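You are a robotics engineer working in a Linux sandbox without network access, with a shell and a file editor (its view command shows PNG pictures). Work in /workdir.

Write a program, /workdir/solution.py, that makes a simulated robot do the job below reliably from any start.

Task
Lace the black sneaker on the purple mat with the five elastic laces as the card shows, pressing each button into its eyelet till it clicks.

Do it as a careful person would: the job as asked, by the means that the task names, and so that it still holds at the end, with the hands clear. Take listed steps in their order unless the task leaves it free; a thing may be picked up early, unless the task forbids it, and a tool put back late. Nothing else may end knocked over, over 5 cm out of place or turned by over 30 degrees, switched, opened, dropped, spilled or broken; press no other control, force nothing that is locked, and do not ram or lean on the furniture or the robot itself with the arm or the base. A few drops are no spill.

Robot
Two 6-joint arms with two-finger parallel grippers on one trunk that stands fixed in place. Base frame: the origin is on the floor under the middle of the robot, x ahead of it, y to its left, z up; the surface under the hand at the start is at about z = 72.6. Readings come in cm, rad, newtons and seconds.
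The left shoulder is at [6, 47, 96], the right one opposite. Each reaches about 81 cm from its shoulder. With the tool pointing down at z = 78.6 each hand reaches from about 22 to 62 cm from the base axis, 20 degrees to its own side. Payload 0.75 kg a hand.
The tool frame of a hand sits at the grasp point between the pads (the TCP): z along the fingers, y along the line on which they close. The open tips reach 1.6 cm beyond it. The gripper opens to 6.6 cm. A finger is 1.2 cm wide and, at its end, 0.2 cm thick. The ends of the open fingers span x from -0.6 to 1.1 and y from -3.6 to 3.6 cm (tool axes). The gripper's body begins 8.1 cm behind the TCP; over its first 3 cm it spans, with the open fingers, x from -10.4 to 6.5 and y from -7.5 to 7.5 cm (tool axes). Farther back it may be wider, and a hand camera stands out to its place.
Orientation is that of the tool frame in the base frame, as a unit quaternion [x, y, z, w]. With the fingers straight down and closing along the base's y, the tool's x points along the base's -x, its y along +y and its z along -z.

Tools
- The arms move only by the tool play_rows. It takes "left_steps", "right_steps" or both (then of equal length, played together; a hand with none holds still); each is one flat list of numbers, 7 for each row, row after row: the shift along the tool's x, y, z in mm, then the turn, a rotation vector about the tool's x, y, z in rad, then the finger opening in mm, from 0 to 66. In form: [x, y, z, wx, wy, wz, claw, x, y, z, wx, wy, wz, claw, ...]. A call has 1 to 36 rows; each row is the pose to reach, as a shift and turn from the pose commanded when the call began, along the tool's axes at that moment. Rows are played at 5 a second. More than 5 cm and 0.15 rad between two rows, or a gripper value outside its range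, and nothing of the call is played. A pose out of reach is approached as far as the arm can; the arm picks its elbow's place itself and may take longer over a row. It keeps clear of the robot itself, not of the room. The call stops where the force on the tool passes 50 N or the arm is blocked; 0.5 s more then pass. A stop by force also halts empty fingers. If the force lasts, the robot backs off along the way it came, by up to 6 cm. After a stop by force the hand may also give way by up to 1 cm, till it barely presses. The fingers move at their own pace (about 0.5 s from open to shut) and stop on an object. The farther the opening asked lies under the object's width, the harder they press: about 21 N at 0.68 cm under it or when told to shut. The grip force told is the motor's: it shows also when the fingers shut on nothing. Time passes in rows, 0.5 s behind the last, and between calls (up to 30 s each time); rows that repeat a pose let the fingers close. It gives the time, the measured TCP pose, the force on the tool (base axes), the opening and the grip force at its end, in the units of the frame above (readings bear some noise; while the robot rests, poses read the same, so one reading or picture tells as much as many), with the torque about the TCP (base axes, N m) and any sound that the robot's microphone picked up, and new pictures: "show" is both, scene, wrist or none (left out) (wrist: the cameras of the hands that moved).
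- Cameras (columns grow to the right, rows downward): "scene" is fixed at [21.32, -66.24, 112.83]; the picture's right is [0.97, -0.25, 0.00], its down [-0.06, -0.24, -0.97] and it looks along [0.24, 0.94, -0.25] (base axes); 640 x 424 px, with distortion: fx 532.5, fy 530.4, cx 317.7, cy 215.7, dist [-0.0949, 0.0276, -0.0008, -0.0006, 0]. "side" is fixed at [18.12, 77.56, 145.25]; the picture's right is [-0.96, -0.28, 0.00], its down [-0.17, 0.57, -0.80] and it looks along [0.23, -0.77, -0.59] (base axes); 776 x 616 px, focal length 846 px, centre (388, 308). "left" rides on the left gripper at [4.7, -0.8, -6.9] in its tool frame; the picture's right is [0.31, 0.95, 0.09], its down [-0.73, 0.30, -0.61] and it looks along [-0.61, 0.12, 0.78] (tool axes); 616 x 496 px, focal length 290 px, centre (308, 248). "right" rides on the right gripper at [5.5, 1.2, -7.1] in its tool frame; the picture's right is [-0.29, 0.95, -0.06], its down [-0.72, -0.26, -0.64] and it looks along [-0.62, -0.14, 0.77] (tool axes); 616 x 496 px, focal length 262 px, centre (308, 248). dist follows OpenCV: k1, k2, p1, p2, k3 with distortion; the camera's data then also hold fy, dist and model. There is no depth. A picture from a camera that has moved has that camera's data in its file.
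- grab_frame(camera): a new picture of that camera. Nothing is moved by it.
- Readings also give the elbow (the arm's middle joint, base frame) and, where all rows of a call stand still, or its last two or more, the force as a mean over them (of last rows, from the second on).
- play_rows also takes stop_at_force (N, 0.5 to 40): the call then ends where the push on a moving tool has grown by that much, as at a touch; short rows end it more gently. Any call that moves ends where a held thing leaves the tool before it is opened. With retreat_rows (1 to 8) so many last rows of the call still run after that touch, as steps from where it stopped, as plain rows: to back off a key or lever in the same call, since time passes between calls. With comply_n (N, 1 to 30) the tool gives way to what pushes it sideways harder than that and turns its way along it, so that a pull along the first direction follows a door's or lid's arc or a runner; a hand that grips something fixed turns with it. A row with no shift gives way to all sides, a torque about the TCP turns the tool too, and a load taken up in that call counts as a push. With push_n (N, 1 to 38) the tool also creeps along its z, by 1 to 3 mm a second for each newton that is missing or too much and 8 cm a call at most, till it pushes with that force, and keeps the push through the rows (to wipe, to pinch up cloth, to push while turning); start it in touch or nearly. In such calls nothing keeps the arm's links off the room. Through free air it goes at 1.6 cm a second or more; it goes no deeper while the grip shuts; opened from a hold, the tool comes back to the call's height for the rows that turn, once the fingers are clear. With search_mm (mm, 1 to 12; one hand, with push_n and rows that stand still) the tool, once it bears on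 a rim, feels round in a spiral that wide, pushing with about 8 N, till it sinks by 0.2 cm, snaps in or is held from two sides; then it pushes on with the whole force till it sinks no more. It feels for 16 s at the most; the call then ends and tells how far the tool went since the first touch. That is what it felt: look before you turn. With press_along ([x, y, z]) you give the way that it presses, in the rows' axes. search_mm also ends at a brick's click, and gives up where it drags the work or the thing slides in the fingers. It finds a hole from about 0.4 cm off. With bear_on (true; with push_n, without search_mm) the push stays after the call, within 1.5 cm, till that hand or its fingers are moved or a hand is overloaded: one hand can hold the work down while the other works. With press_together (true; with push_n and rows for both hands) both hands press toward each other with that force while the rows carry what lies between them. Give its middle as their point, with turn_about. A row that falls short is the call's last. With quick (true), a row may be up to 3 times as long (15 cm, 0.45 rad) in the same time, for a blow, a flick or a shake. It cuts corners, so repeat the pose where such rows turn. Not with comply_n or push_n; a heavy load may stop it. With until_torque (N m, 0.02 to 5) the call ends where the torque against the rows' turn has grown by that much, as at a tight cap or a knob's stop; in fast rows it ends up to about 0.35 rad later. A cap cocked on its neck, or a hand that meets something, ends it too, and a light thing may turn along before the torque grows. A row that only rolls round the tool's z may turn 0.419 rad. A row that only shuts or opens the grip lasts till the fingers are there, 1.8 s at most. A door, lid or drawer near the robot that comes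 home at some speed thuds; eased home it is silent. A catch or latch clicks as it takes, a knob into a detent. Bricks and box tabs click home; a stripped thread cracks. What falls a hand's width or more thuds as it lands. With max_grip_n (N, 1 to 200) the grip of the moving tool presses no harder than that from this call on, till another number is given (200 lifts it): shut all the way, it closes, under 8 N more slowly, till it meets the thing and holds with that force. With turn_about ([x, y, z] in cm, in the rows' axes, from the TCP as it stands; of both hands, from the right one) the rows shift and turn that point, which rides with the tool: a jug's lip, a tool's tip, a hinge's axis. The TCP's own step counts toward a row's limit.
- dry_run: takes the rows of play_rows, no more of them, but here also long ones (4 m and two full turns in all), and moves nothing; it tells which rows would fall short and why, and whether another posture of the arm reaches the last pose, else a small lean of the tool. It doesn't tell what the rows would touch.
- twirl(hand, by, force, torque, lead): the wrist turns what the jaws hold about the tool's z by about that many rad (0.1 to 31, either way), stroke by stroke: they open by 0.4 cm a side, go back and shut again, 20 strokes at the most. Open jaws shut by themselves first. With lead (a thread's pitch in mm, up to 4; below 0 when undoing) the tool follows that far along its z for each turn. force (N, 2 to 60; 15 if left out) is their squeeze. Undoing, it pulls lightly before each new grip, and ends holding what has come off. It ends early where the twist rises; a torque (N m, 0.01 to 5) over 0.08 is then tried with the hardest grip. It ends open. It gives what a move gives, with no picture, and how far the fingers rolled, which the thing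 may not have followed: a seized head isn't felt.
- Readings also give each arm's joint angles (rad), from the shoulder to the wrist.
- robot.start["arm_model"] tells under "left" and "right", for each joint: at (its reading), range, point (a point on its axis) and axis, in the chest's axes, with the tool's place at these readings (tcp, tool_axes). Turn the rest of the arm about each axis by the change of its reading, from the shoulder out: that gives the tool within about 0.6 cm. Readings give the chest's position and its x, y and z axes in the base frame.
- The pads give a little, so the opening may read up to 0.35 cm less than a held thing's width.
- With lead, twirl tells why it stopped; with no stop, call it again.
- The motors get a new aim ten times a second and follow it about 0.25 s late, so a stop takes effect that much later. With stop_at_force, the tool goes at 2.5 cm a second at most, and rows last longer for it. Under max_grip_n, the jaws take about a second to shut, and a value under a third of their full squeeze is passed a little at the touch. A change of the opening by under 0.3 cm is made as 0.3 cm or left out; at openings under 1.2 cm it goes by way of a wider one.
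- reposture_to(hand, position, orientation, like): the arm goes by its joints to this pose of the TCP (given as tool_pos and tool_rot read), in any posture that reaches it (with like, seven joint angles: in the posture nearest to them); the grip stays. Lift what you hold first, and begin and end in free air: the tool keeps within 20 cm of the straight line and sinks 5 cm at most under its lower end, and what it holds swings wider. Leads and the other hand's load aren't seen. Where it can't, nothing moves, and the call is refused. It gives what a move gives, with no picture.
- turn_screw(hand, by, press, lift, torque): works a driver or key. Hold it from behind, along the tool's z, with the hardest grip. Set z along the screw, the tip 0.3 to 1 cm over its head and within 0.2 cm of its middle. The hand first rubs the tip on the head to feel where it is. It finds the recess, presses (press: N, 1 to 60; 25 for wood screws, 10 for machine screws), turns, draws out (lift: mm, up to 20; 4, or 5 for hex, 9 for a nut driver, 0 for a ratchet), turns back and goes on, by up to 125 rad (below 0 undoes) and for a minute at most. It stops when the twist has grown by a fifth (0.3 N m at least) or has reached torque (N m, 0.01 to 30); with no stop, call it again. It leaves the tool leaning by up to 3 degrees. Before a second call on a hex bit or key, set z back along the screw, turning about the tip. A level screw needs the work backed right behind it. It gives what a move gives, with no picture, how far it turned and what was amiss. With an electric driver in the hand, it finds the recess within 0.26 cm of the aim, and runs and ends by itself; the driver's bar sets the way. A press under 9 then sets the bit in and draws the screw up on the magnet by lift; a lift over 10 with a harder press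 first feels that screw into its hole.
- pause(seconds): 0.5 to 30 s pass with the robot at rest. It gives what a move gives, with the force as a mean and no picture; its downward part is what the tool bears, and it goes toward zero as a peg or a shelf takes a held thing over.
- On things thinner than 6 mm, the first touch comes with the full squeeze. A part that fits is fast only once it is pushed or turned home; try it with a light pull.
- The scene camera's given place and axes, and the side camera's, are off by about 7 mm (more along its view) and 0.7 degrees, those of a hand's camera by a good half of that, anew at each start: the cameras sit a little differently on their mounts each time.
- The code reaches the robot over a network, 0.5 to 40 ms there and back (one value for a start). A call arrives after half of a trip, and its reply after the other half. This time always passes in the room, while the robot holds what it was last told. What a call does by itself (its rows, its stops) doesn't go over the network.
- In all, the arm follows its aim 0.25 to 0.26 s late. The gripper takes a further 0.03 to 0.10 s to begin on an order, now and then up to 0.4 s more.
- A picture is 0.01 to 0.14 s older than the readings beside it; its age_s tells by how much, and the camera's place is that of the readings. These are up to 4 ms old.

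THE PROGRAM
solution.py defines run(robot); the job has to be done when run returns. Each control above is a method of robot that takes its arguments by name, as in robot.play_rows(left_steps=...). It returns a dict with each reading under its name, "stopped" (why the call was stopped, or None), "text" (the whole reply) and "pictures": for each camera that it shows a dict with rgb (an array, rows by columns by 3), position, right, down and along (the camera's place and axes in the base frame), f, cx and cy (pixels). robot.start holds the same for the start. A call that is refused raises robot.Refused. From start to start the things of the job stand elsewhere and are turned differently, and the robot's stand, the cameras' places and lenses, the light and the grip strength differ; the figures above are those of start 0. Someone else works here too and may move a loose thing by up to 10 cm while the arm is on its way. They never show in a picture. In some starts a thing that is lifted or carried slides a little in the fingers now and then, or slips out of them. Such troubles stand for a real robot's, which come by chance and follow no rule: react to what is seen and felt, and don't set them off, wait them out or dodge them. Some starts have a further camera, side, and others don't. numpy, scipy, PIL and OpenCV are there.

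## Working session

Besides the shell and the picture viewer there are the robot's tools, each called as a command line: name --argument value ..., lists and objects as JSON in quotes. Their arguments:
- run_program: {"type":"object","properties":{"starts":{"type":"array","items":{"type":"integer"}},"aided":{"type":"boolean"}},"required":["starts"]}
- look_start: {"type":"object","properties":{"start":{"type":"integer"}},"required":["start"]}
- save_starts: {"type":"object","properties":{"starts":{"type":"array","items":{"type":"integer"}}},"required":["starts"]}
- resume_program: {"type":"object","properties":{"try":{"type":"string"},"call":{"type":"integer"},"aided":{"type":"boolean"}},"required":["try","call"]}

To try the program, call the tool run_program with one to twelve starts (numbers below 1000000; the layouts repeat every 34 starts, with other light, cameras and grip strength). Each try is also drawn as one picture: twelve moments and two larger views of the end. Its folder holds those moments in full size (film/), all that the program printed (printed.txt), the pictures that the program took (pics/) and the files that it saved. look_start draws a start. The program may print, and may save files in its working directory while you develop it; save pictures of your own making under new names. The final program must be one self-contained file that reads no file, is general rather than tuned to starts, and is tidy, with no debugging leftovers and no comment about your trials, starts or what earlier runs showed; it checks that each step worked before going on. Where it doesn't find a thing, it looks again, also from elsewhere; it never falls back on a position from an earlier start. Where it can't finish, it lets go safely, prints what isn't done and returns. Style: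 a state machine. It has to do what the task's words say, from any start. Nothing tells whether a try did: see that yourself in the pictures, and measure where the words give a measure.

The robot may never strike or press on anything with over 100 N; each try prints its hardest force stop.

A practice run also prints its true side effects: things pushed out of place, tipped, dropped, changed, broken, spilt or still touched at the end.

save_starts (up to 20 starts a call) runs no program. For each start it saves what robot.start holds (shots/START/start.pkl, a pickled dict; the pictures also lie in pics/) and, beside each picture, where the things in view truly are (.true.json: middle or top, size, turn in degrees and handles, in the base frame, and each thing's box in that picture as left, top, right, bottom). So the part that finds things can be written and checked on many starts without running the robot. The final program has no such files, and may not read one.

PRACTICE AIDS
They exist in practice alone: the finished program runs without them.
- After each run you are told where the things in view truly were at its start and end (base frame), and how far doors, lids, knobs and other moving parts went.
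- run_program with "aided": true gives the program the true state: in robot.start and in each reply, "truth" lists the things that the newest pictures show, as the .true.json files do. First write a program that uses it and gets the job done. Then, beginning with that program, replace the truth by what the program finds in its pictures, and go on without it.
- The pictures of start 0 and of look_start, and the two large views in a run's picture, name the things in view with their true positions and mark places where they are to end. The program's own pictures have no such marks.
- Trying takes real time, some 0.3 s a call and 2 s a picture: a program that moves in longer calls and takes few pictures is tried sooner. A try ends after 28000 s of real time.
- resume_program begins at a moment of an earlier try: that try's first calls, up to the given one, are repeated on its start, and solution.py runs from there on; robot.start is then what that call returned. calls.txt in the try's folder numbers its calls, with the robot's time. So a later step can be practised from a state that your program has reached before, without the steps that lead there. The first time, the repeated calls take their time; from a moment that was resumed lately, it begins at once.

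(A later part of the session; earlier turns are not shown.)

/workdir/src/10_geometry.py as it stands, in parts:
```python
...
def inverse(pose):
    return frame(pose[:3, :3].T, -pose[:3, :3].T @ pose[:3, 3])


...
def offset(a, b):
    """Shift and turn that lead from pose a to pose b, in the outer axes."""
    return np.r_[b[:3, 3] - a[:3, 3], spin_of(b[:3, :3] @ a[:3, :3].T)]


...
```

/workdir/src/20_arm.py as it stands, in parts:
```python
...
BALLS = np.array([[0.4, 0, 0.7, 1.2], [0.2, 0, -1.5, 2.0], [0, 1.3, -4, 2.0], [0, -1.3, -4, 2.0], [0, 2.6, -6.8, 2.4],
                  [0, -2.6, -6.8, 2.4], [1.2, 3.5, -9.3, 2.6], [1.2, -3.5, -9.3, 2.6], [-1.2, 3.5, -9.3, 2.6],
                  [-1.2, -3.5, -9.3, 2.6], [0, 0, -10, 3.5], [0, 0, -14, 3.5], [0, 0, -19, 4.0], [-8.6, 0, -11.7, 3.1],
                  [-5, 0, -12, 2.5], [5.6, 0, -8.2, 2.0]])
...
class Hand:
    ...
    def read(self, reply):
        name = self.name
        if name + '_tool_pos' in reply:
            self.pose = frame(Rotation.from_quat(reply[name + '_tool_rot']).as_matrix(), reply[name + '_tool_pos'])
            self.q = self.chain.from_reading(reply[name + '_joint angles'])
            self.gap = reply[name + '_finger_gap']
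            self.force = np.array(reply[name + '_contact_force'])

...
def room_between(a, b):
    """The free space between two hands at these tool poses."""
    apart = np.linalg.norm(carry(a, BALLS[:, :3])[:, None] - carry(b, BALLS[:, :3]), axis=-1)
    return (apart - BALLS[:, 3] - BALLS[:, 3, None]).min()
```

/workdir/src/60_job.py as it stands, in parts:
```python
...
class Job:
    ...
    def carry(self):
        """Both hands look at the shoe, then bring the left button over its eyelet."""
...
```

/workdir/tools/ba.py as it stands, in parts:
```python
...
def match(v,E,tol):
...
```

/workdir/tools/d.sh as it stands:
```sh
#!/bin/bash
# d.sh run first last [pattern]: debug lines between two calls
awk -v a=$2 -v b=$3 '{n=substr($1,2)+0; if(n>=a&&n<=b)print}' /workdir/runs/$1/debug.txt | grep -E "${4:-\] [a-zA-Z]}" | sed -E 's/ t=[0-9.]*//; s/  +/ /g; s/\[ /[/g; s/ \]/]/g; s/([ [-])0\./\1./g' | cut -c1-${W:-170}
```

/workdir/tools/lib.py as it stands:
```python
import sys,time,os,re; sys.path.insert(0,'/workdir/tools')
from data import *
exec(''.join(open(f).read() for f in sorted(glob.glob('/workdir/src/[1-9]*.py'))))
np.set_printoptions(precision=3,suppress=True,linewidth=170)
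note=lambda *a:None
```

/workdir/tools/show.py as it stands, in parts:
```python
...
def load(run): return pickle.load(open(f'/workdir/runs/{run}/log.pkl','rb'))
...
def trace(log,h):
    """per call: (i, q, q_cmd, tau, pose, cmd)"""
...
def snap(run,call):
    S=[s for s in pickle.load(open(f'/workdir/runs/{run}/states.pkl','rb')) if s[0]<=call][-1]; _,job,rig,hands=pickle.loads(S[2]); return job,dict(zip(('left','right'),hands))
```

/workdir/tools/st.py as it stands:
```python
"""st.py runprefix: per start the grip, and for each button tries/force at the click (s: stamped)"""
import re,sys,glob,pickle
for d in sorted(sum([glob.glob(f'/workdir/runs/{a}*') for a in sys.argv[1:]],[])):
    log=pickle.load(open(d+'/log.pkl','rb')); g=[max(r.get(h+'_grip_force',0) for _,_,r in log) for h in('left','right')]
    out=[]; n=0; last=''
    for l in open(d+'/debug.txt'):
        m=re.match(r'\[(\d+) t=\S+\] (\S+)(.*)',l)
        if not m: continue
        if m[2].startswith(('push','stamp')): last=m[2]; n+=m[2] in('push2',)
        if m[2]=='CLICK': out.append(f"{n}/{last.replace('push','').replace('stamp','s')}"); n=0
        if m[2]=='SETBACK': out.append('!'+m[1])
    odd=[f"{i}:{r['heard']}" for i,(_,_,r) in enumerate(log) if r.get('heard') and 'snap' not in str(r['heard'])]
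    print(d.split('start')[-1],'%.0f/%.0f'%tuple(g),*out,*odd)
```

run_program --starts '[70,72,75,77,79,94,95,96,97,98,99,100]' --aided false

```text
start 70: the program ran to its end; ended at 566 s after 275 calls; force stops 0; side effects: none; picture: runs/031_start70/film.png
truly, at the start (base frame, cm): white elastic lace middle [46.5, 1.8, 74.5]; white lace button middle [46.8, 3.8, 74.3], turned -99.0 degrees; white lace button middle [46.1, -0.3, 74.3], turned -99.0 degrees; orange elastic lace middle [39.5, 2.9, 74.5]; orange lace button middle [39.9, 5.4, 74.3], turned -99.0 degrees; orange lace button middle [39.2, 0.3, 74.3], turned -99.0 degrees; orange elastic lace middle [49.9, 1.2, 74.5]; orange lace button middle [50.3, 3.7, 74.3], turned -99.0 degrees; orange lace button middle [49.5, -1.3, 74.3], turned -99.0 degrees; blue elastic lace middle [53.4, 0.7, 74.4]; blue lace button middle [53.8, 3.4, 74.3], turned -99.0 degrees; blue lace button middle [53.0, -2.0, 74.3], turned -99.0 degrees; blue elastic lace middle [43.0, 2.3, 74.4]; blue lace button middle [43.4, 5.0, 74.3], turned -99.0 degrees; blue lace button middle [42.6, -0.4, 74.3], turned -99.0 degrees; lasted sneaker middle [41.8, -15.8, 77.7], turned 177.0 degrees
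truly, at the end (base frame, cm): white elastic lace middle [36.4, -15.8, 79.9]; white lace button middle [36.4, -13.8, 79.9], turned -118.0 degrees; white lace button middle [36.4, -17.8, 79.8], turned -23.0 degrees; orange elastic lace middle [39.2, -15.8, 80.9]; orange lace button middle [40.2, -13.5, 81.1], turned -115.0 degrees; orange lace button middle [38.3, -18.1, 80.5], turned -87.0 degrees; orange elastic lace middle [39.1, -16.0, 81.0]; orange lace button middle [38.3, -13.6, 80.4], turned -122.0 degrees; orange lace button middle [40.0, -18.3, 81.0], turned -86.0 degrees; blue elastic lace middle [42.9, -16.2, 82.0]; blue lace button middle [42.1, -13.6, 81.5], turned -72.0 degrees; blue lace button middle [43.9, -18.7, 81.9], turned -33.0 degrees; blue elastic lace middle [43.0, -16.0, 81.9]; blue lace button middle [44.1, -13.5, 82.0], turned -87.0 degrees; blue lace button middle [41.9, -18.5, 81.4], turned -29.0 degrees; lasted sneaker middle [41.9, -16.0, 77.7], turned 178.0 degrees
All ten buttons have clicked and are seen in their eyelets.

start 72: the program ran to its end; ended at 570 s after 272 calls; force stops 0; side effects: none; picture: runs/031_start72/film.png
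truly, at the start (base frame, cm): white elastic lace middle [43.5, 18.2, 75.4]; white lace button middle [43.3, 20.3, 75.2], turned -84.0 degrees; white lace button middle [43.7, 16.1, 75.2], turned -84.0 degrees; orange elastic lace middle [36.5, 17.5, 75.4]; orange lace button middle [36.3, 20.0, 75.2], turned -84.0 degrees; orange lace button middle [36.8, 15.0, 75.2], turned -84.0 degrees; orange elastic lace middle [47.0, 18.5, 75.4]; orange lace button middle [46.7, 21.1, 75.2], turned -84.0 degrees; orange lace button middle [47.2, 16.0, 75.2], turned -84.0 degrees; blue elastic lace middle [50.5, 18.9, 75.4]; blue lace button middle [50.2, 21.6, 75.2], turned -84.0 degrees; blue lace button middle [50.7, 16.2, 75.2], turned -84.0 degrees; blue elastic lace middle [40.0, 17.9, 75.4]; blue lace button middle [39.7, 20.6, 75.2], turned -84.0 degrees; blue lace button middle [40.3, 15.1, 75.2], turned -84.0 degrees; lasted sneaker middle [42.4, 1.8, 78.7], turned -171.0 degrees
truly, at the end (base frame, cm): white elastic lace middle [37.0, 0.5, 80.9]; white lace button middle [36.7, 2.5, 80.8], turned -76.0 degrees; white lace button middle [37.4, -1.5, 80.8], turned 73.0 degrees; orange elastic lace middle [39.8, 1.0, 81.8]; orange lace button middle [40.4, 3.4, 82.0], turned -87.0 degrees; orange lace button middle [39.3, -1.5, 81.4], turned 55.0 degrees; orange elastic lace middle [39.7, 0.7, 81.9]; orange lace button middle [38.6, 3.0, 81.3], turned -77.0 degrees; orange lace button middle [41.1, -1.4, 82.0], turned 69.0 degrees; blue elastic lace middle [43.5, 1.3, 82.9]; blue lace button middle [42.3, 3.7, 82.5], turned -53.0 degrees; blue lace button middle [44.9, -1.0, 82.8], turned 20.0 degrees; blue elastic lace middle [43.5, 1.4, 82.8]; blue lace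 button middle [44.2, 4.1, 82.9], turned -36.0 degrees; blue lace button middle [42.9, -1.3, 82.5], turned 107.0 degrees; yellow duster middle [38.1, -24.0, 73.4], its own corners [[52.5, -35.3, 73.5], [49.6, -9.7, 73.5], [23.8, -12.7, 73.5], [26.9, -38.1, 73.5]], 99% lying open
All ten buttons have clicked; those in eyelets [8] could not be made out.

start 75: the program ran to its end; ended at 864 s after 460 calls; force stops 0; side effects: none; picture: runs/031_start75/film.png
truly, at the start (base frame, cm): white elastic lace middle [42.0, 13.0, 74.8]; white lace button middle [41.8, 15.1, 74.6], turned -85.0 degrees; white lace button middle [42.2, 10.9, 74.6], turned -85.0 degrees; orange elastic lace middle [35.0, 12.4, 74.8]; orange lace button middle [34.8, 14.9, 74.6], turned -85.0 degrees; orange lace button middle [35.2, 9.9, 74.6], turned -85.0 degrees; orange elastic lace middle [45.5, 13.3, 74.8]; orange lace button middle [45.3, 15.8, 74.6], turned -85.0 degrees; orange lace button middle [45.7, 10.7, 74.6], turned -85.0 degrees; blue elastic lace middle [49.0, 13.5, 74.8]; blue lace button middle [48.7, 16.3, 74.6], turned -85.0 degrees; blue lace button middle [49.2, 10.8, 74.6], turned -85.0 degrees; blue elastic lace middle [38.5, 12.7, 74.8]; blue lace button middle [38.3, 15.4, 74.6], turned -85.0 degrees; blue lace button middle [38.7, 10.0, 74.6], turned -85.0 degrees; lasted sneaker middle [42.8, -5.7, 78.1], turned 175.0 degrees
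truly, at the end (base frame, cm): white elastic lace middle [37.3, -5.7, 80.3]; white lace button middle [37.4, -3.7, 80.3], turned -84.0 degrees; white lace button middle [37.2, -7.7, 80.2], turned 6.0 degrees; orange elastic lace middle [40.2, -5.8, 81.1]; orange lace button middle [41.2, -3.5, 81.3], turned 114.0 degrees; orange lace button middle [39.1, -8.0, 80.7], turned 83.0 degrees; orange elastic lace middle [40.0, -5.9, 81.3]; orange lace button middle [39.3, -3.5, 80.8], turned -81.0 degrees; orange lace button middle [40.9, -8.3, 81.3], turned 6.0 degrees; blue elastic lace middle [43.8, -6.2, 82.3]; blue lace button middle [43.1, -3.6, 81.9], turned -73.0 degrees; blue lace button middle [44.7, -8.8, 82.2], turned 56.0 degrees; blue elastic lace middle [43.9, -6.0, 82.2]; blue lace button middle [45.1, -3.6, 82.3], turned -149.0 degrees; blue lace button middle [42.7, -8.5, 81.8], turned 20.0 degrees; yellow duster middle [34.9, -28.8, 72.8], its own corners [[47.3, -42.2, 72.8], [48.4, -16.5, 72.8], [22.5, -15.5, 72.8], [21.6, -41.1, 72.8]], 99% lying open
press: the button has shifted in the fingers
press: the button has shifted in the fingers
stamp: the button has come out of its eyelet
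All ten buttons have clicked and are seen in their eyelets.

start 77: the program ran to its end; ended at 637 s after 282 calls; force stops 0; side effects: none; picture: runs/031_start77/film.png
truly, at the start (base frame, cm): white elastic lace middle [41.6, 13.3, 74.2]; white lace button middle [41.2, 15.4, 74.0], turned -80.0 degrees; white lace button middle [42.0, 11.2, 74.0], turned -80.0 degrees; orange elastic lace middle [34.7, 12.0, 74.2]; orange lace button middle [34.2, 14.6, 74.0], turned -80.0 degrees; orange lace button middle [35.2, 9.5, 74.0], turned -80.0 degrees; orange elastic lace middle [45.0, 14.0, 74.2]; orange lace button middle [44.6, 16.5, 74.0], turned -80.0 degrees; orange lace button middle [45.5, 11.4, 74.0], turned -80.0 degrees; blue elastic lace middle [48.5, 14.6, 74.2]; blue lace button middle [48.0, 17.3, 74.0], turned -80.0 degrees; blue lace button middle [49.0, 11.9, 74.0], turned -80.0 degrees; blue elastic lace middle [38.2, 12.7, 74.2]; blue lace button middle [37.7, 15.3, 74.0], turned -80.0 degrees; blue lace button middle [38.6, 10.0, 74.0], turned -80.0 degrees; lasted sneaker middle [42.7, -3.8, 77.4], turned -180.0 degrees
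truly, at the end (base frame, cm): white elastic lace middle [37.3, -4.2, 79.7]; white lace button middle [37.3, -2.1, 79.6], turned -78.0 degrees; white lace button middle [37.4, -6.2, 79.6], turned 51.0 degrees; orange elastic lace middle [40.2, -4.0, 80.5]; orange lace button middle [41.1, -1.7, 80.7], turned -82.0 degrees; orange lace button middle [39.3, -6.3, 80.1], turned 51.0 degrees; orange elastic lace middle [40.1, -4.2, 80.7]; orange lace button middle [39.2, -1.9, 80.1], turned -79.0 degrees; orange lace button middle [41.1, -6.5, 80.7], turned 19.0 degrees; blue elastic lace middle [43.9, -4.2, 81.7]; blue lace button middle [43.0, -1.6, 81.3], turned -51.0 degrees; blue lace button middle [44.9, -6.6, 81.6], turned 166.0 degrees; blue elastic lace middle [44.0, -4.0, 81.5]; blue lace button middle [45.0, -1.5, 81.7], turned -45.0 degrees; blue lace button middle [43.0, -6.6, 81.2], turned -98.0 degrees; yellow duster middle [38.2, -27.9, 72.2], its own corners [[51.7, -40.2, 72.2], [50.7, -14.5, 72.2], [24.8, -15.6, 72.2], [25.9, -41.2, 72.2]], 99% lying open
All ten buttons have clicked and are seen in their eyelets.

start 79: the program ran to its end; ended at 664 s after 332 calls; force stops 0; side effects: none; picture: runs/031_start79/film.png
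truly, at the start (base frame, cm): white elastic lace middle [52.6, 13.4, 74.9]; white lace button middle [52.8, 15.5, 74.7], turned -94.0 degrees; white lace button middle [52.4, 11.3, 74.7], turned -94.0 degrees; orange elastic lace middle [45.6, 13.9, 74.9]; orange lace button middle [45.8, 16.5, 74.7], turned -94.0 degrees; orange lace button middle [45.4, 11.4, 74.7], turned -94.0 degrees; orange elastic lace middle [56.1, 13.1, 74.9]; orange lace button middle [56.3, 15.7, 74.7], turned -94.0 degrees; orange lace button middle [55.9, 10.6, 74.7], turned -94.0 degrees; blue elastic lace middle [59.6, 12.9, 74.9]; blue lace button middle [59.8, 15.6, 74.7], turned -94.0 degrees; blue lace button middle [59.4, 10.1, 74.7], turned -94.0 degrees; blue elastic lace middle [49.1, 13.7, 74.9]; blue lace button middle [49.3, 16.4, 74.7], turned -94.0 degrees; blue lace button middle [48.9, 11.0, 74.7], turned -94.0 degrees; lasted sneaker middle [39.9, -4.9, 78.2], turned 178.0 degrees
truly, at the end (base frame, cm): white elastic lace middle [34.7, -5.0, 80.4]; white lace button middle [34.8, -3.0, 80.3], turned -81.0 degrees; white lace button middle [34.7, -7.1, 80.3], turned 68.0 degrees; orange elastic lace middle [37.6, -5.1, 81.2]; orange lace button middle [38.6, -2.8, 81.4], turned -89.0 degrees; orange lace button middle [36.6, -7.4, 80.8], turned 37.0 degrees; orange elastic lace middle [37.5, -5.2, 81.4]; orange lace button middle [36.7, -2.9, 80.8], turned -79.0 degrees; orange lace button middle [38.4, -7.6, 81.4], turned 8.0 degrees; blue elastic lace middle [41.3, -5.4, 82.4]; blue lace button middle [40.5, -2.8, 82.0], turned -44.0 degrees; blue lace button middle [42.2, -7.9, 82.3], turned 8.0 degrees; blue elastic lace middle [41.4, -5.2, 82.3]; blue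 lace button middle [42.5, -2.8, 82.4], turned 69.0 degrees; blue lace button middle [40.3, -7.8, 81.9], turned 35.0 degrees; yellow duster middle [36.0, -27.9, 72.9], its own corners [[48.8, -40.9, 72.9], [49.1, -15.2, 72.9], [23.2, -14.9, 72.9], [23.1, -40.6, 72.9]], 99% lying open
All ten buttons have clicked and are seen in their eyelets.

start 94: the program ran to its end; ended at 646 s after 341 calls; force stops 0; side effects: none; picture: runs/031_start94/film.png
truly, at the start (base frame, cm): white elastic lace middle [43.4, 11.2, 75.7]; white lace button middle [43.2, 13.3, 75.4], turned -85.0 degrees; white lace button middle [43.5, 9.1, 75.4], turned -85.0 degrees; orange elastic lace middle [36.4, 10.5, 75.6]; orange lace button middle [36.1, 13.1, 75.4], turned -85.0 degrees; orange lace button middle [36.6, 8.0, 75.4], turned -85.0 degrees; orange elastic lace middle [46.8, 11.5, 75.6]; orange lace button middle [46.6, 14.1, 75.4], turned -85.0 degrees; orange lace button middle [47.1, 9.0, 75.4], turned -85.0 degrees; blue elastic lace middle [50.3, 11.8, 75.6]; blue lace button middle [50.1, 14.5, 75.4], turned -85.0 degrees; blue lace button middle [50.6, 9.1, 75.4], turned -85.0 degrees; blue elastic lace middle [39.9, 10.9, 75.6]; blue lace button middle [39.6, 13.6, 75.4], turned -85.0 degrees; blue lace button middle [40.1, 8.2, 75.4], turned -85.0 degrees; lasted sneaker middle [44.6, -5.4, 78.9], turned -177.0 degrees
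truly, at the end (base frame, cm): white elastic lace middle [39.4, -6.1, 81.2]; white lace button middle [39.3, -4.1, 81.0], turned -75.0 degrees; white lace button middle [39.6, -8.1, 81.1], turned -12.0 degrees; orange elastic lace middle [42.3, -5.8, 82.0]; orange lace button middle [43.1, -3.5, 82.2], turned -82.0 degrees; orange lace button middle [41.5, -8.2, 81.6], turned 19.0 degrees; orange elastic lace middle [42.2, -6.0, 82.2]; orange lace button middle [41.2, -3.7, 81.6], turned -75.0 degrees; orange lace button middle [43.3, -8.3, 82.2], turned -8.0 degrees; blue elastic lace middle [46.0, -5.8, 83.2]; blue lace button middle [44.9, -3.3, 82.7], turned -48.0 degrees; blue lace button middle [47.2, -8.2, 83.1], turned 28.0 degrees; blue elastic lace middle [46.0, -5.6, 83.0]; blue lace button middle [46.9, -3.0, 83.1], turned -49.0 degrees; blue lace button middle [45.2, -8.2, 82.7], turned 87.0 degrees; yellow duster middle [36.0, -29.6, 73.7], its own corners [[49.2, -42.2, 73.7], [48.7, -16.4, 73.7], [22.8, -17.0, 73.7], [23.4, -42.6, 73.7]], 99% lying open
press: the button has shifted in the fingers
All ten buttons have clicked and are seen in their eyelets.

start 95: the program ran to its end; ended at 562 s after 272 calls; force stops 0; side effects: none; picture: runs/031_start95/film.png
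truly, at the start (base frame, cm): white elastic lace middle [49.2, 15.7, 75.3]; white lace button middle [48.7, 17.7, 75.1], turned -78.0 degrees; white lace button middle [49.6, 13.6, 75.1], turned -78.0 degrees; orange elastic lace middle [42.3, 14.2, 75.3]; orange lace button middle [41.8, 16.7, 75.1], turned -78.0 degrees; orange lace button middle [42.9, 11.7, 75.1], turned -78.0 degrees; orange elastic lace middle [52.6, 16.4, 75.3]; orange lace button middle [52.1, 18.9, 75.1], turned -78.0 degrees; orange lace button middle [53.1, 13.9, 75.1], turned -78.0 degrees; blue elastic lace middle [56.0, 17.2, 75.2]; blue lace button middle [55.4, 19.8, 75.1], turned -78.0 degrees; blue lace button middle [56.6, 14.5, 75.1], turned -78.0 degrees; blue elastic lace middle [45.8, 15.0, 75.2]; blue lace button middle [45.2, 17.6, 75.1], turned -78.0 degrees; blue lace button middle [46.3, 12.3, 75.1], turned -78.0 degrees; lasted sneaker middle [41.3, -4.3, 78.5], turned -174.0 degrees
truly, at the end (base frame, cm): white elastic lace middle [37.1, -6.1, 80.7]; white lace button middle [36.8, -4.0, 80.7], turned -56.0 degrees; white lace button middle [37.4, -8.0, 80.6], turned -62.0 degrees; orange elastic lace middle [39.9, -5.6, 81.6]; orange lace button middle [40.5, -3.1, 81.8], turned -75.0 degrees; orange lace button middle [39.4, -8.0, 81.2], turned -15.0 degrees; orange elastic lace middle [39.8, -5.8, 81.8]; orange lace button middle [38.6, -3.5, 81.2], turned -55.0 degrees; orange lace button middle [41.2, -7.9, 81.7], turned 2.0 degrees; blue elastic lace middle [43.6, -5.2, 82.8]; blue lace button middle [42.4, -2.8, 82.4], turned -54.0 degrees; blue lace button middle [45.0, -7.5, 82.7], turned 54.0 degrees; blue elastic lace middle [43.6, -5.1, 82.6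]; blue lace button middle [44.3, -2.4, 82.8], turned -52.0 degrees; blue lace button middle [43.0, -7.7, 82.2], turned 24.0 degrees; yellow duster middle [40.2, -27.4, 73.3], its own corners [[54.3, -38.9, 73.3], [51.9, -13.3, 73.3], [26.1, -15.8, 73.3], [28.7, -41.3, 73.3]], 99% lying open
All ten buttons have clicked and are seen in their eyelets.

start 96: the program ran to its end; ended at 272 s after 127 calls; force stops 0; side effects: none; picture: runs/031_start96/film.png
truly, at the start (base frame, cm): white elastic lace middle [34.0, 11.4, 75.3]; white lace button middle [34.3, 13.5, 75.1], turned -96.0 degrees; white lace button middle [33.8, 9.3, 75.1], turned -96.0 degrees; orange elastic lace middle [27.1, 12.2, 75.3]; orange lace button middle [27.4, 14.7, 75.1], turned -96.0 degrees; orange lace button middle [26.8, 9.7, 75.1], turned -96.0 degrees; orange elastic lace middle [37.5, 11.0, 75.3]; orange lace button middle [37.8, 13.6, 75.1], turned -96.0 degrees; orange lace button middle [37.2, 8.5, 75.1], turned -96.0 degrees; blue elastic lace middle [41.0, 10.7, 75.3]; blue lace button middle [41.3, 13.4, 75.1], turned -96.0 degrees; blue lace button middle [40.7, 8.0, 75.1], turned -96.0 degrees; blue elastic lace middle [30.5, 11.8, 75.3]; blue lace button middle [30.8, 14.5, 75.1], turned -96.0 degrees; blue lace button middle [30.3, 9.1, 75.1], turned -96.0 degrees; lasted sneaker middle [40.0, -7.9, 78.6], turned 174.0 degrees
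truly, at the end (base frame, cm): white elastic lace middle [35.6, 14.8, 75.3]; white lace button middle [35.5, 16.9, 75.1], turned -88.0 degrees; white lace button middle [35.6, 12.7, 75.1], turned -88.0 degrees; orange elastic lace middle [28.6, 14.5, 75.3]; orange lace button middle [28.5, 17.1, 75.1], turned -87.0 degrees; orange lace button middle [28.7, 12.0, 75.1], turned -88.0 degrees; orange elastic lace middle [39.1, 15.0, 75.3]; orange lace button middle [39.0, 17.5, 75.1], turned -88.0 degrees; orange lace button middle [39.2, 12.4, 75.1], turned -88.0 degrees; blue elastic lace middle [43.4, 15.1, 75.3]; blue lace button middle [43.8, 17.9, 75.4], turned -124.0 degrees; blue lace button middle [42.7, 12.5, 75.1], turned -91.0 degrees; blue elastic lace middle [41.0, -8.0, 82.8]; blue lace button middle [42.3, -5.6, 82.9], turned -129.0 degrees; blue lace button middle [39.7, -10.4, 82.3], turned -41.0 degrees; yellow duster middle [32.6, -31.4, 73.3], its own corners [[44.2, -45.5, 73.4], [46.8, -19.9, 73.3], [21.1, -17.3, 73.3], [18.6, -42.8, 73.3]], 99% lying open
turn_in: a move was stopped (stopped in row 4 (right hand): the arm was blocked (hand on the other arm); the commanded pose is now the measured one)
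turn_in: a move was stopped (stopped in row 8 (right hand): the arm was blocked (hand on the other arm); the commanded pose is now the measured one)
turn_in: a move was stopped (stopped in row 8 (right hand): the arm was blocked (hand on the other arm); the commanded pose is now the measured one)
pick: the button is not where it was
pick: the button is not where it was
pick: the button is not where it was
Not done: the blue lace from left eyelet 4 to right eyelet 5, counted from the toe.
Not done: the orange lace from left eyelet 3 to right eyelet 2, counted from the toe.
Not done: the orange lace from left eyelet 2 to right eyelet 3, counted from the toe.
Not done: the white lace from left eyelet 1 to right eyelet 1, counted from the toe.

start 97: the program ran to its end; ended at 553 s after 269 calls; force stops 0; side effects: none; picture: runs/031_start97/film.png
truly, at the start (base frame, cm): white elastic lace middle [41.4, 0.6, 75.0]; white lace button middle [41.7, 2.7, 74.7], turned -97.0 degrees; white lace button middle [41.1, -1.5, 74.7], turned -97.0 degrees; orange elastic lace middle [34.5, 1.5, 74.9]; orange lace button middle [34.8, 4.0, 74.7], turned -97.0 degrees; orange lace button middle [34.1, -1.1, 74.7], turned -97.0 degrees; orange elastic lace middle [44.9, 0.2, 74.9]; orange lace button middle [45.2, 2.7, 74.7], turned -97.0 degrees; orange lace button middle [44.6, -2.3, 74.7], turned -97.0 degrees; blue elastic lace middle [48.4, -0.2, 74.9]; blue lace button middle [48.7, 2.5, 74.7], turned -97.0 degrees; blue lace button middle [48.0, -2.9, 74.7], turned -97.0 degrees; blue elastic lace middle [37.9, 1.0, 74.9]; blue lace button middle [38.3, 3.7, 74.7], turned -97.0 degrees; blue lace button middle [37.6, -1.6, 74.7], turned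 -97.0 degrees; lasted sneaker middle [42.4, -15.4, 78.2], turned 171.0 degrees
truly, at the end (base frame, cm): white elastic lace middle [37.2, -14.6, 80.4]; white lace button middle [37.6, -12.6, 80.3], turned -110.0 degrees; white lace button middle [36.9, -16.6, 80.3], turned -31.0 degrees; orange elastic lace middle [40.0, -15.0, 81.3]; orange lace button middle [41.3, -12.9, 81.5], turned -113.0 degrees; orange lace button middle [38.8, -17.2, 81.0], turned -43.0 degrees; orange elastic lace middle [39.9, -15.2, 81.5]; orange lace button middle [39.4, -12.7, 80.9], turned -113.0 degrees; orange lace button middle [40.5, -17.6, 81.5], turned -62.0 degrees; blue elastic lace middle [43.7, -15.8, 82.5]; blue lace button middle [43.2, -13.1, 82.0], turned -90.0 degrees; blue lace button middle [44.3, -18.4, 82.4], turned -20.0 degrees; blue elastic lace middle [43.7, -15.6, 82.3]; blue lace button middle [45.2, -13.3, 82.4], turned -92.0 degrees; blue lace button middle [42.4, -18.0, 81.9], turned -15.0 degrees; lasted sneaker middle [42.7, -15.5, 78.2], turned 171.0 degrees
All ten buttons have clicked and are seen in their eyelets.

start 98: the program ran to its end; ended at 590 s after 277 calls; force stops 0; side effects: none; picture: runs/031_start98/film.png
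truly, at the start (base frame, cm): white elastic lace middle [48.6, 11.9, 74.4]; white lace button middle [48.4, 14.0, 74.2], turned -87.0 degrees; white lace button middle [48.7, 9.8, 74.2], turned -87.0 degrees; orange elastic lace middle [41.6, 11.4, 74.4]; orange lace button middle [41.4, 14.0, 74.2], turned -87.0 degrees; orange lace button middle [41.7, 8.9, 74.2], turned -87.0 degrees; orange elastic lace middle [52.1, 12.1, 74.4]; orange lace button middle [51.9, 14.6, 74.2], turned -87.0 degrees; orange lace button middle [52.2, 9.5, 74.2], turned -87.0 degrees; blue elastic lace middle [55.6, 12.3, 74.4]; blue lace button middle [55.4, 15.0, 74.2], turned -87.0 degrees; blue lace button middle [55.7, 9.6, 74.2], turned -87.0 degrees; blue elastic lace middle [45.1, 11.7, 74.4]; blue lace button middle [44.9, 14.4, 74.2], turned -87.0 degrees; blue lace button middle [45.2, 8.9, 74.2], turned -87.0 degrees; lasted sneaker middle [40.3, -5.8, 77.7], turned -180.0 degrees
truly, at the end (base frame, cm): white elastic lace middle [35.0, -6.2, 79.9]; white lace button middle [35.0, -4.1, 79.9], turned -79.0 degrees; white lace button middle [35.1, -8.2, 79.8], turned 171.0 degrees; orange elastic lace middle [37.9, -6.0, 80.8]; orange lace button middle [38.8, -3.7, 81.0], turned -85.0 degrees; orange lace button middle [37.0, -8.4, 80.4], turned -39.0 degrees; orange elastic lace middle [37.8, -6.2, 81.0]; orange lace button middle [36.9, -3.9, 80.4], turned -63.0 degrees; orange lace button middle [38.8, -8.5, 80.9], turned -3.0 degrees; blue elastic lace middle [41.6, -6.2, 82.0]; blue lace button middle [40.7, -3.6, 81.5], turned -41.0 degrees; blue lace button middle [42.7, -8.7, 81.8], turned -17.0 degrees; blue elastic lace middle [41.6, -6.0, 81.8]; blue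 lace button middle [42.6, -3.4, 82.0], turned -43.0 degrees; blue lace button middle [40.7, -8.6, 81.5], turned 40.0 degrees; yellow duster middle [35.7, -29.1, 72.5], its own corners [[48.2, -42.5, 72.5], [49.2, -16.7, 72.5], [23.3, -15.7, 72.5], [22.4, -41.4, 72.5]], 99% lying open
All ten buttons have clicked and are seen in their eyelets.

start 99: the program ran to its end; ended at 683 s after 360 calls; force stops 0; side effects: none; picture: runs/031_start99/film.png
truly, at the start (base frame, cm): white elastic lace middle [40.7, 17.8, 75.8]; white lace button middle [40.1, 19.9, 75.6], turned -74.0 degrees; white lace button middle [41.2, 15.8, 75.6], turned -74.0 degrees; orange elastic lace middle [33.9, 15.9, 75.8]; orange lace button middle [33.2, 18.4, 75.6], turned -74.0 degrees; orange lace button middle [34.6, 13.5, 75.6], turned -74.0 degrees; orange elastic lace middle [44.0, 18.8, 75.8]; orange lace button middle [43.3, 21.2, 75.6], turned -74.0 degrees; orange lace button middle [44.7, 16.3, 75.6], turned -74.0 degrees; blue elastic lace middle [47.4, 19.7, 75.8]; blue lace button middle [46.7, 22.4, 75.6], turned -74.0 degrees; blue lace button middle [48.1, 17.1, 75.6], turned -74.0 degrees; blue elastic lace middle [37.3, 16.9, 75.8]; blue lace button middle [36.6, 19.5, 75.6], turned -74.0 degrees; blue lace button middle [38.0, 14.3, 75.6], turned -74.0 degrees; lasted sneaker middle [43.4, 0.2, 79.0], turned -166.0 degrees
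truly, at the end (base frame, cm): white elastic lace middle [38.8, -2.7, 81.2]; white lace button middle [38.3, -0.7, 81.2], turned -77.0 degrees; white lace button middle [39.4, -4.6, 81.2], turned -1.0 degrees; orange elastic lace middle [41.5, -1.8, 82.1]; orange lace button middle [41.8, 0.7, 82.4], turned -59.0 degrees; orange lace button middle [41.4, -4.3, 81.7], turned 32.0 degrees; orange elastic lace middle [41.5, -2.0, 82.3]; orange lace button middle [40.0, 0.0, 81.7], turned -67.0 degrees; orange lace button middle [43.1, -3.9, 82.2], turned 10.0 degrees; blue elastic lace middle [45.1, -1.0, 83.3]; blue lace button middle [43.6, 1.3, 82.8], turned -59.0 degrees; blue lace button middle [46.8, -3.0, 83.1], turned 59.0 degrees; blue elastic lace middle [45.2, -0.8, 83.1]; blue lace button middle [45.4, 1.9, 83.2], turned -31.0 degrees; blue lace button middle [44.9, -3.5, 82.8], turned 70.0 degrees; lace block middle [40.3, 18.5, 74.5], turned -75.0 degrees
All ten buttons have clicked; those in eyelets [8] could not be made out.

start 100: the program ran to its end; ended at 733 s after 360 calls; force stops 0; side effects: none; picture: runs/031_start100/film.png
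truly, at the start (base frame, cm): white elastic lace middle [42.2, 11.5, 75.4]; white lace button middle [42.4, 13.6, 75.2], turned -94.0 degrees; white lace button middle [42.1, 9.4, 75.2], turned -94.0 degrees; orange elastic lace middle [35.3, 12.0, 75.4]; orange lace button middle [35.4, 14.6, 75.2], turned -94.0 degrees; orange lace button middle [35.1, 9.5, 75.2], turned -94.0 degrees; orange elastic lace middle [45.7, 11.3, 75.4]; orange lace button middle [45.9, 13.8, 75.2], turned -94.0 degrees; orange lace button middle [45.6, 8.7, 75.2], turned -94.0 degrees; blue elastic lace middle [49.2, 11.1, 75.4]; blue lace button middle [49.4, 13.8, 75.2], turned -94.0 degrees; blue lace button middle [49.0, 8.3, 75.2], turned -94.0 degrees; blue elastic lace middle [38.7, 11.8, 75.4]; blue lace button middle [38.9, 14.5, 75.2], turned -94.0 degrees; blue lace button middle [38.6, 9.1, 75.2], turned -94.0 degrees; lace block middle [42.2, 11.5, 74.1], turned -94.0 degrees
truly, at the end (base frame, cm): white elastic lace middle [35.5, -5.7, 80.9]; white lace button middle [35.7, -3.7, 80.8], turned -81.0 degrees; white lace button middle [35.3, -7.8, 80.8], turned -17.0 degrees; orange elastic lace middle [38.4, -5.9, 81.8]; orange lace button middle [39.5, -3.7, 82.0], turned 95.0 degrees; orange lace button middle [37.2, -8.2, 81.4], turned -55.0 degrees; orange elastic lace middle [38.2, -6.1, 81.9]; orange lace button middle [37.6, -3.7, 81.3], turned -90.0 degrees; orange lace button middle [39.0, -8.5, 81.9], turned -31.0 degrees; blue elastic lace middle [42.0, -6.5, 82.9]; blue lace button middle [41.4, -3.9, 82.5], turned -84.0 degrees; blue lace button middle [42.8, -9.1, 82.8], turned 140.0 degrees; blue elastic lace middle [42.1, -6.4, 82.8]; blue lace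 button middle [43.4, -4.0, 82.9], turned -83.0 degrees; blue lace button middle [40.8, -8.8, 82.4], turned -27.0 degrees; yellow duster middle [35.3, -30.3, 73.4], its own corners [[46.4, -44.8, 73.5], [49.9, -19.3, 73.4], [24.2, -15.8, 73.4], [20.9, -41.3, 73.4]], 99% lying open
pick: the fingers do not get to the button
pick: the fingers do not get to the button
pick: the fingers do not get to the button
All ten buttons have clicked and are seen in their eyelets.
```

```bash
cd /workdir && python3 tools/st.py 031; grep -h "help" runs/031_*/debug.txt | cut -d']' -f2 | tr '\n' ' '; echo; tools/d.sh 031_start96 0 127 '\] (STATE|SETB|help|steady|find|pick|block|camera|carry|grasped)|   block' | cut -c1-150 | grep -v "STATE re"; python3 - <<'E'
import pickle
log=pickle.load(open('/workdir/runs/031_start96/log.pkl','rb'))
for i,(n,k,r) in enumerate(log):
    if r.get('stopped'): print(i,r['text'][:300],r['left_contact_force'],r['right_contact_force'])
E
```

```text
100 34/34 2/26 1/22 1/s20 2/30 !153 !167 !181 1/14 1/18 1/22 1/22 1/18 1/18
70 32/32 1/26 1/22 1/14 1/22 1/18 2/22 1/22 1/18 2/18 1/14
72 21/21 1/14 1/s8 1/14 1/18 1/14 1/14 1/14 1/10 1/10 1/18
75 29/29 1/10 !80 !116 8/s8 1/14 1/14 !320 6/10 1/10 1/10 1/14 1/6 1/10
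77 34/34 1/14 1/18 1/14 1/18 1/10 1/14 1/10 1/14 1/10 1/10
79 31/31 1/22 1/38 1/26 3/34 1/26 1/26 1/30 1/26 1/26 1/22
94 27/27 1/14 !62 4/s14 1/10 4/14 1/14 1/14 1/14 1/14 1/14 1/14
95 31/31 2/18 1/18 1/14 1/22 1/14 1/18 1/18 1/22 1/14 2/18
96 22/22 1/26 !39 !41 !43 3/34 !93 !107 !121
97 28/28 1/14 1/14 1/14 1/14 1/14 2/18 1/10 1/22 1/14 1/14
98 34/34 1/18 1/18 1/18 1/18 1/18 1/10 2/14 1/18 1/18 1/14
99 34/34 2/18 1/18 1/18 3/s20 1/14 1/s20 1/18 1/22 1/22 2/s14
 help 1.319 2.319  help 1.086 1.086  help 0.402 0.402  help 0.821 1.898  help 2.644 2.688  help 0.829 1.445  help 2.504 2.504  help 0.952 0.952  help 1.342 1.342  help 0.646 1.211  help 4.785 4.785  help 1.265 1.265  help 1.322 1.322  help 1.945 1.945  help 1.671 1.671  help 0.75 1.022  help 1.221 1.221  help 1.092 1.092  help 0.784 1.451  help 1.443 1.443  help 0.834 0.848  help 0.451 0.451 
[0] STATE calibrate
[1] camera left [.41 .05 -.11] .985
[1] camera right [.09 -.08 -.54] .972
[1] STATE survey
[4] STATE choose
[4] STATE locate_block
[5] block .804 ['orange', 'blue', 'white', 'orange', 'blue'] [34.07 13.34 74.84] [.86 .88 .74 .88 .61 .75 .88 .87 .82 .86]
[5] STATE pick
[6] find block [.61 -2.02 1.01] [2.65 -1.7 -9.11] [.87 .92 .88 .88 .43 .71 .92 1. .91 .]
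[7] block [-.21 .01 -.11] [1. . .82 1. .43 .78 . .89 . .81]
[8] block [-.06 -.12 -.01] [.84 . .87 .77 . .84 . .88 . .]
[8] pick 1.3 [-.76 .05 -1.33]
[9] block [-.06 -.07 .03] [.85 . .81 .68 . .82 . 1. . .]
[9] pick .4 [-.38 .1 -.44]
[10] block [.05 -.04 .01] [.85 . .84 .8 . .87 . 1. . .]
[10] pick 0 [.03 .03 -.05]
[11] grasped left .99 [.42 -. 1.3] [. 21.63 .]
[12] STATE offer
[14] STATE catch
[20] grasped right .99 [.39 . 1.32] [. 28.32 .]
[22] STATE carry
[25] carry [-4. -2. 4.] [-.99 .68 1.35 .25 .52 -1.47] [.68 .4 1.8 .68 .56 .27] 4.092
[25] STATE press
[36] STATE let_go
[36] help .75 1.022
[36] STATE steady
[37] steady [-8.9 17. 10.8]
[37] STATE turn_in
[39] SETBACK a move was stopped (stopped in row 4 (right hand): the arm was blocked (hand on the other arm); the commanded pose is now the measured on
[40] STATE turn_in
[41] SETBACK a move was stopped (stopped in row 8 (right hand): the arm was blocked (hand on the other arm); the commanded pose is now the measured on
[42] STATE turn_in
[43] SETBACK a move was stopped (stopped in row 8 (right hand): the arm was blocked (hand on the other arm); the commanded pose is now the measured on
[44] STATE turn_in
[46] STATE press
[79] STATE let_go
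[89] STATE choose
[89] STATE pick
[90] find block [.3 1.05 -.27] [2.82 -1.82 -9.] [. . . . . . 1. .91 .87 .87]
[90] STATE pick
[91] find block [-.03 -.08 -.04] [2.64 -1.57 -9.22] [. . . . . . .85 .9 .87 .87]
[91] STATE pick
[92] find block [-.12 -.05 -.01] [3.01 -1.74 -9.11] [. . . . . 1. .86 .89 .86 .9]
[93] block [. . .] [. . . . . . . . . .]
[93] SETBACK the button is not where it was
[99] STATE choose
[99] STATE locate_block
[100] block .697 ['orange', 'blue', 'white', 'orange', 'blue'] [34.21 13.5 75.] [.83 .88 1. 1. .5 .73 .88 .93 .67 .79]
[100] STATE pick
[101] find block [.38 -1.52 .43] [2.81 -1.94 -9.22] [. . . . 1. . .89 .9 .86 .9]
[101] STATE pick
[102] find block [-.01 -. .09] [2.83 -1.79 -9.25] [. . . . .85 .81 .91 .88 .85 .92]
[103] block [-.47 .21 -.35] [. . . . . . . . 1. .]
[104] block [.12 -.1 -.14] [. . . . . . . . .85 .88]
[104] pick 1.3 [-2.81 .17 -1.92]
[105] block [-.05 -.05 -.06] [. . . . . . . . .89 .87]
[105] pick .4 [-1.89 .76 -.6]
[106] block [-.23 -.11 .34] [. . . . . . .88 .64 .7 .84]
[106] pick 0 [-1.1 .76 .22]
[107] block [-.64 -.12 .01] [. . . . . . .03 . .22 .25]
[107] SETBACK the button is not where it was
[113] STATE choose
[113] STATE locate_block
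[114] block .709 ['orange', 'blue', 'white', 'orange', 'blue'] [33.74 14.95 75.] [.89 .88 .92 1. .53 .75 .88 .87 .82 .8]
[114] STATE pick
[115] find block [.19 -1.58 .54] [3.35 -1.56 -2.36] [. . . . .75 1. .89 .9 .83 .88]
[115] STATE pick
[116] find block [. -. -.01] [3.07 -1.43 -2.5] [. . . . .68 .85 .9 .91 .84 .]
[117] block [-.29 .3 -.49] [. . . . . . . . 1. .]
[118] block [-.12 -.19 .34] [. . . . . . .86 .83 .51 .88]
[118] pick 1.3 [-.94 .73 -1.14]
[119] block [-. -.1 .02] [. . . . . . .77 .73 .56 .84]
[119] pick .4 [-.77 .35 -.41]
[120] block [.12 .18 -.13] [. . . . . . .87 .16 .78 .52]
[120] pick 0 [.01 .78 -.24]
[121] block [.27 -.19 .45] [. . . . . . .17 . .07 .14]
[121] SETBACK the button is not where it was
[121] STATE give_up
39 time_s: 95.1
left_tool_pos: [41.94, -4.84, 83.97]
left_tool_rot: [-0.112, 0.938, -0.249, 0.212]
left_contact_force: [-4.4, 7.8, 2.4]
left_wrist_torque: [-0.61, -0.07, -0.24]
left_finger_gap: 0.99
left_grip_force: 20.7
left_joint angles: [1.018, 0.745, 0.0, 1.321, -0.382, 0.454, 1.545]
left_elbow: [1 [-4.4, 7.8, 2.4] [-3.5, -1.6, 0.6]
41 time_s: 98.2
left_tool_pos: [41.93, -4.87, 84.02]
left_tool_rot: [-0.079, 0.941, -0.241, 0.224]
left_contact_force: [-2.7, 5.4, 0.0]
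left_wrist_torque: [-0.73, -0.1, -0.3]
left_finger_gap: 0.99
left_grip_force: 21.1
left_joint angles: [1.019, 0.745, 0.0, 1.321, -0.401, 0.456, 1.492]
left_elbow: [18. [-2.7, 5.4, 0.0] [-5.9, -9.1, 0.1]
43 time_s: 101.3
left_tool_pos: [41.94, -4.92, 84.04]
left_tool_rot: [-0.038, 0.943, -0.23, 0.238]
left_contact_force: [-3.6, 8.6, 2.7]
left_wrist_torque: [-1.31, 0.07, -0.74]
left_finger_gap: 0.99
left_grip_force: 21.2
left_joint angles: [1.023, 0.747, 0.0, 1.321, -0.422, 0.457, 1.426]
left_elbow: [18 [-3.6, 8.6, 2.7] [-4.5, -8.1, -0.2]
```

```bash
cd /workdir && cat > /tmp/t.py <<'E'
exec(open('/workdir/tools/show.py').read())
run='031_start96'; log=load(run)
TL={t[0]:t for t in trace(log,'left')}; TR={t[0]:t for t in trace(log,'right')}
for i in (37,38,39,41,43,45,46,79):
    job,h=snap(run,i); L,R=TL[i][4],TR[i][4]; a,b=inverse(h['left']['shoe'])@L,inverse(h['right']['shoe'])@R
    ap=np.linalg.norm(carry(a, BALLS[:, :3])[:, None] - carry(b, BALLS[:, :3]), axis=-1)- BALLS[:, 3] - BALLS[:, 3, None]
    print(i,round(room_between(L,R),1),round(ap.min(),1),np.unravel_index(ap.argmin(),ap.shape),TR[i][1])
for i in list(range(84,94))+list(range(100,108)):
    t=TL[i]; print(i,t[1].round(2),offset(t[4],t[5]).round(2),log[i][2]['left_contact_force'],log[i][2]['text'].split('\n')[-1][:0])
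print([l for l in log[90][2]['text'].split('\n') if not re.match('left_|right_|chest|time',l)])
print(log[39][2]['stopped'])
E
python3 /tmp/t.py; ls runs/031_start96/film | head -20
```

```text
37 2.8 3.2 (np.int64(1), np.int64(0)) [0.674 0.403 1.805 0.684 0.562 0.265]
38 1.0 1.9 (np.int64(7), np.int64(9)) [ 0.932  0.374  1.866 -0.745  0.531 -0.997]
39 1.3 2.3 (np.int64(7), np.int64(9)) [ 0.929  0.363  1.885 -0.822  0.529 -1.04 ]
41 1.9 2.8 (np.int64(7), np.int64(9)) [ 0.932  0.344  1.901 -0.998  0.564 -1.168]
43 2.4 3.2 (np.int64(7), np.int64(9)) [ 0.937  0.326  1.923 -1.171  0.576 -1.326]
45 1.5 2.3 (np.int64(7), np.int64(15)) [ 0.988  0.365  2.117 -1.874  0.548 -2.155]
46 4.7 5.1 (np.int64(1), np.int64(0)) [ 0.927  0.346  2.269 -2.642  0.515 -2.777]
79 3.4 3.9 (np.int64(0), np.int64(0)) [ 0.958  0.422  2.166 -2.424  0.442 -2.923]
84 [-1.02  0.75  1.32  0.42  0.46 -1.42] [-0.3   0.13 -1.46 -0.09  0.13  0.17] [-0.9, 0.9, -0.3] 
85 [-1.02  0.75  1.32  0.42  0.46 -1.42] [-0.3   0.13 -1.46 -0.09  0.13  0.17] [-0.9, 1.9, 0.1] 
86 [-1.03  0.75  1.32  0.48  0.46 -1.26] [ 0.07 -0.2   0.01 -0.12  0.11  0.16] [0.0, 1.5, -5.9] 
87 [-1.04  0.75  1.32  0.54  0.45 -1.11] [ 0.1   0.03  0.15 -0.11  0.11  0.16] [6.0, -10.1, -4.9] 
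88 [-1.08  0.46  1.55  0.58  0.48 -0.93] [ 0.47  0.55 -0.03 -0.11  0.12  0.17] [3.4, -7.8, -4.9] 
89 [-0.65 -0.15  1.86  0.    1.01 -0.11] [-2.54  1.1  -3.14 -0.09  0.13  0.17] [7.8, -7.3, 1.6] 
90 [-1.01  0.3   1.89  0.65  0.71 -1.03] [-2.93 -0.52 -3.17 -0.08  0.14  0.16] [-1.4, 1.2, 4.2] 
91 [-1.    0.3   1.93  0.67  0.68 -1.04] [-3.43 -0.5  -3.39 -0.08  0.15  0.17] [0.9, -1.9, 4.2] 
92 [-1.    0.32  1.95  0.64  0.68 -1.03] [-3.74 -0.91 -3.23 -0.08  0.14  0.17] [2.5, -2.0, 4.6] 
93 [-0.82  0.55  1.71  0.59  0.61 -0.88] [-3.92 -0.02 -4.14 -0.08  0.13  0.16] [-7.3, 7.9, 1.9] 
100 [-0.66  0.28  1.35 -0.05  1.49  1.02] [-2.13  1.05 -3.88 -0.08  0.14  0.17] [-10.9, 9.0, -5.7] 
101 [-1.01  0.33  1.94  0.66  0.69 -1.27] [-3.71 -0.99 -3.16 -0.08  0.14  0.16] [1.7, -2.1, 4.3] 
102 [-1.02  0.3   1.96  0.6   0.64 -1.06] [-3.02 -1.13 -1.51 -0.1   0.12  0.17] [4.5, -8.1, -3.7] 
103 [-0.81  0.55  1.72  0.55  0.59 -0.9 ] [-3.93 -0.11 -3.98 -0.09  0.13  0.17] [-8.3, 8.2, 3.2] 
104 [-0.85  0.58  1.73  0.54  0.57 -0.91] [-4.47 -0.25 -3.98 -0.08  0.15  0.16] [2.1, -1.6, 4.0] 
105 [-0.84  0.61  1.74  0.57  0.54 -0.94] [-4.83 -0.38 -4.08 -0.07  0.15  0.16] [2.0, -1.6, 5.1] 
106 [-0.84  0.62  1.77  0.58  0.5  -0.95] [-5.16 -0.59 -4.15 -0.07  0.15  0.17] [5.8, -6.5, 4.2] 
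107 [-0.85  0.61  1.78  0.58  0.61 -0.97] [-5.09 -1.12 -2.94 -0.09  0.13  0.17] [5.5, -2.7, -2.1] 
["left joints allow a turn about the tool's z of: [4.014, -1.92]", 'stops so far: 3']
stopped in row 4 (right hand): the arm was blocked (hand on the other arm); the commanded pose is now the measured one
00_0s.png
01_21s.png
02_40s.png
03_58s.png
04_78s.png
05_99s.png
06_113s.png
07_136s.png
08_167s.png
09_200s.png
10_243s.png
11_272s.png
```

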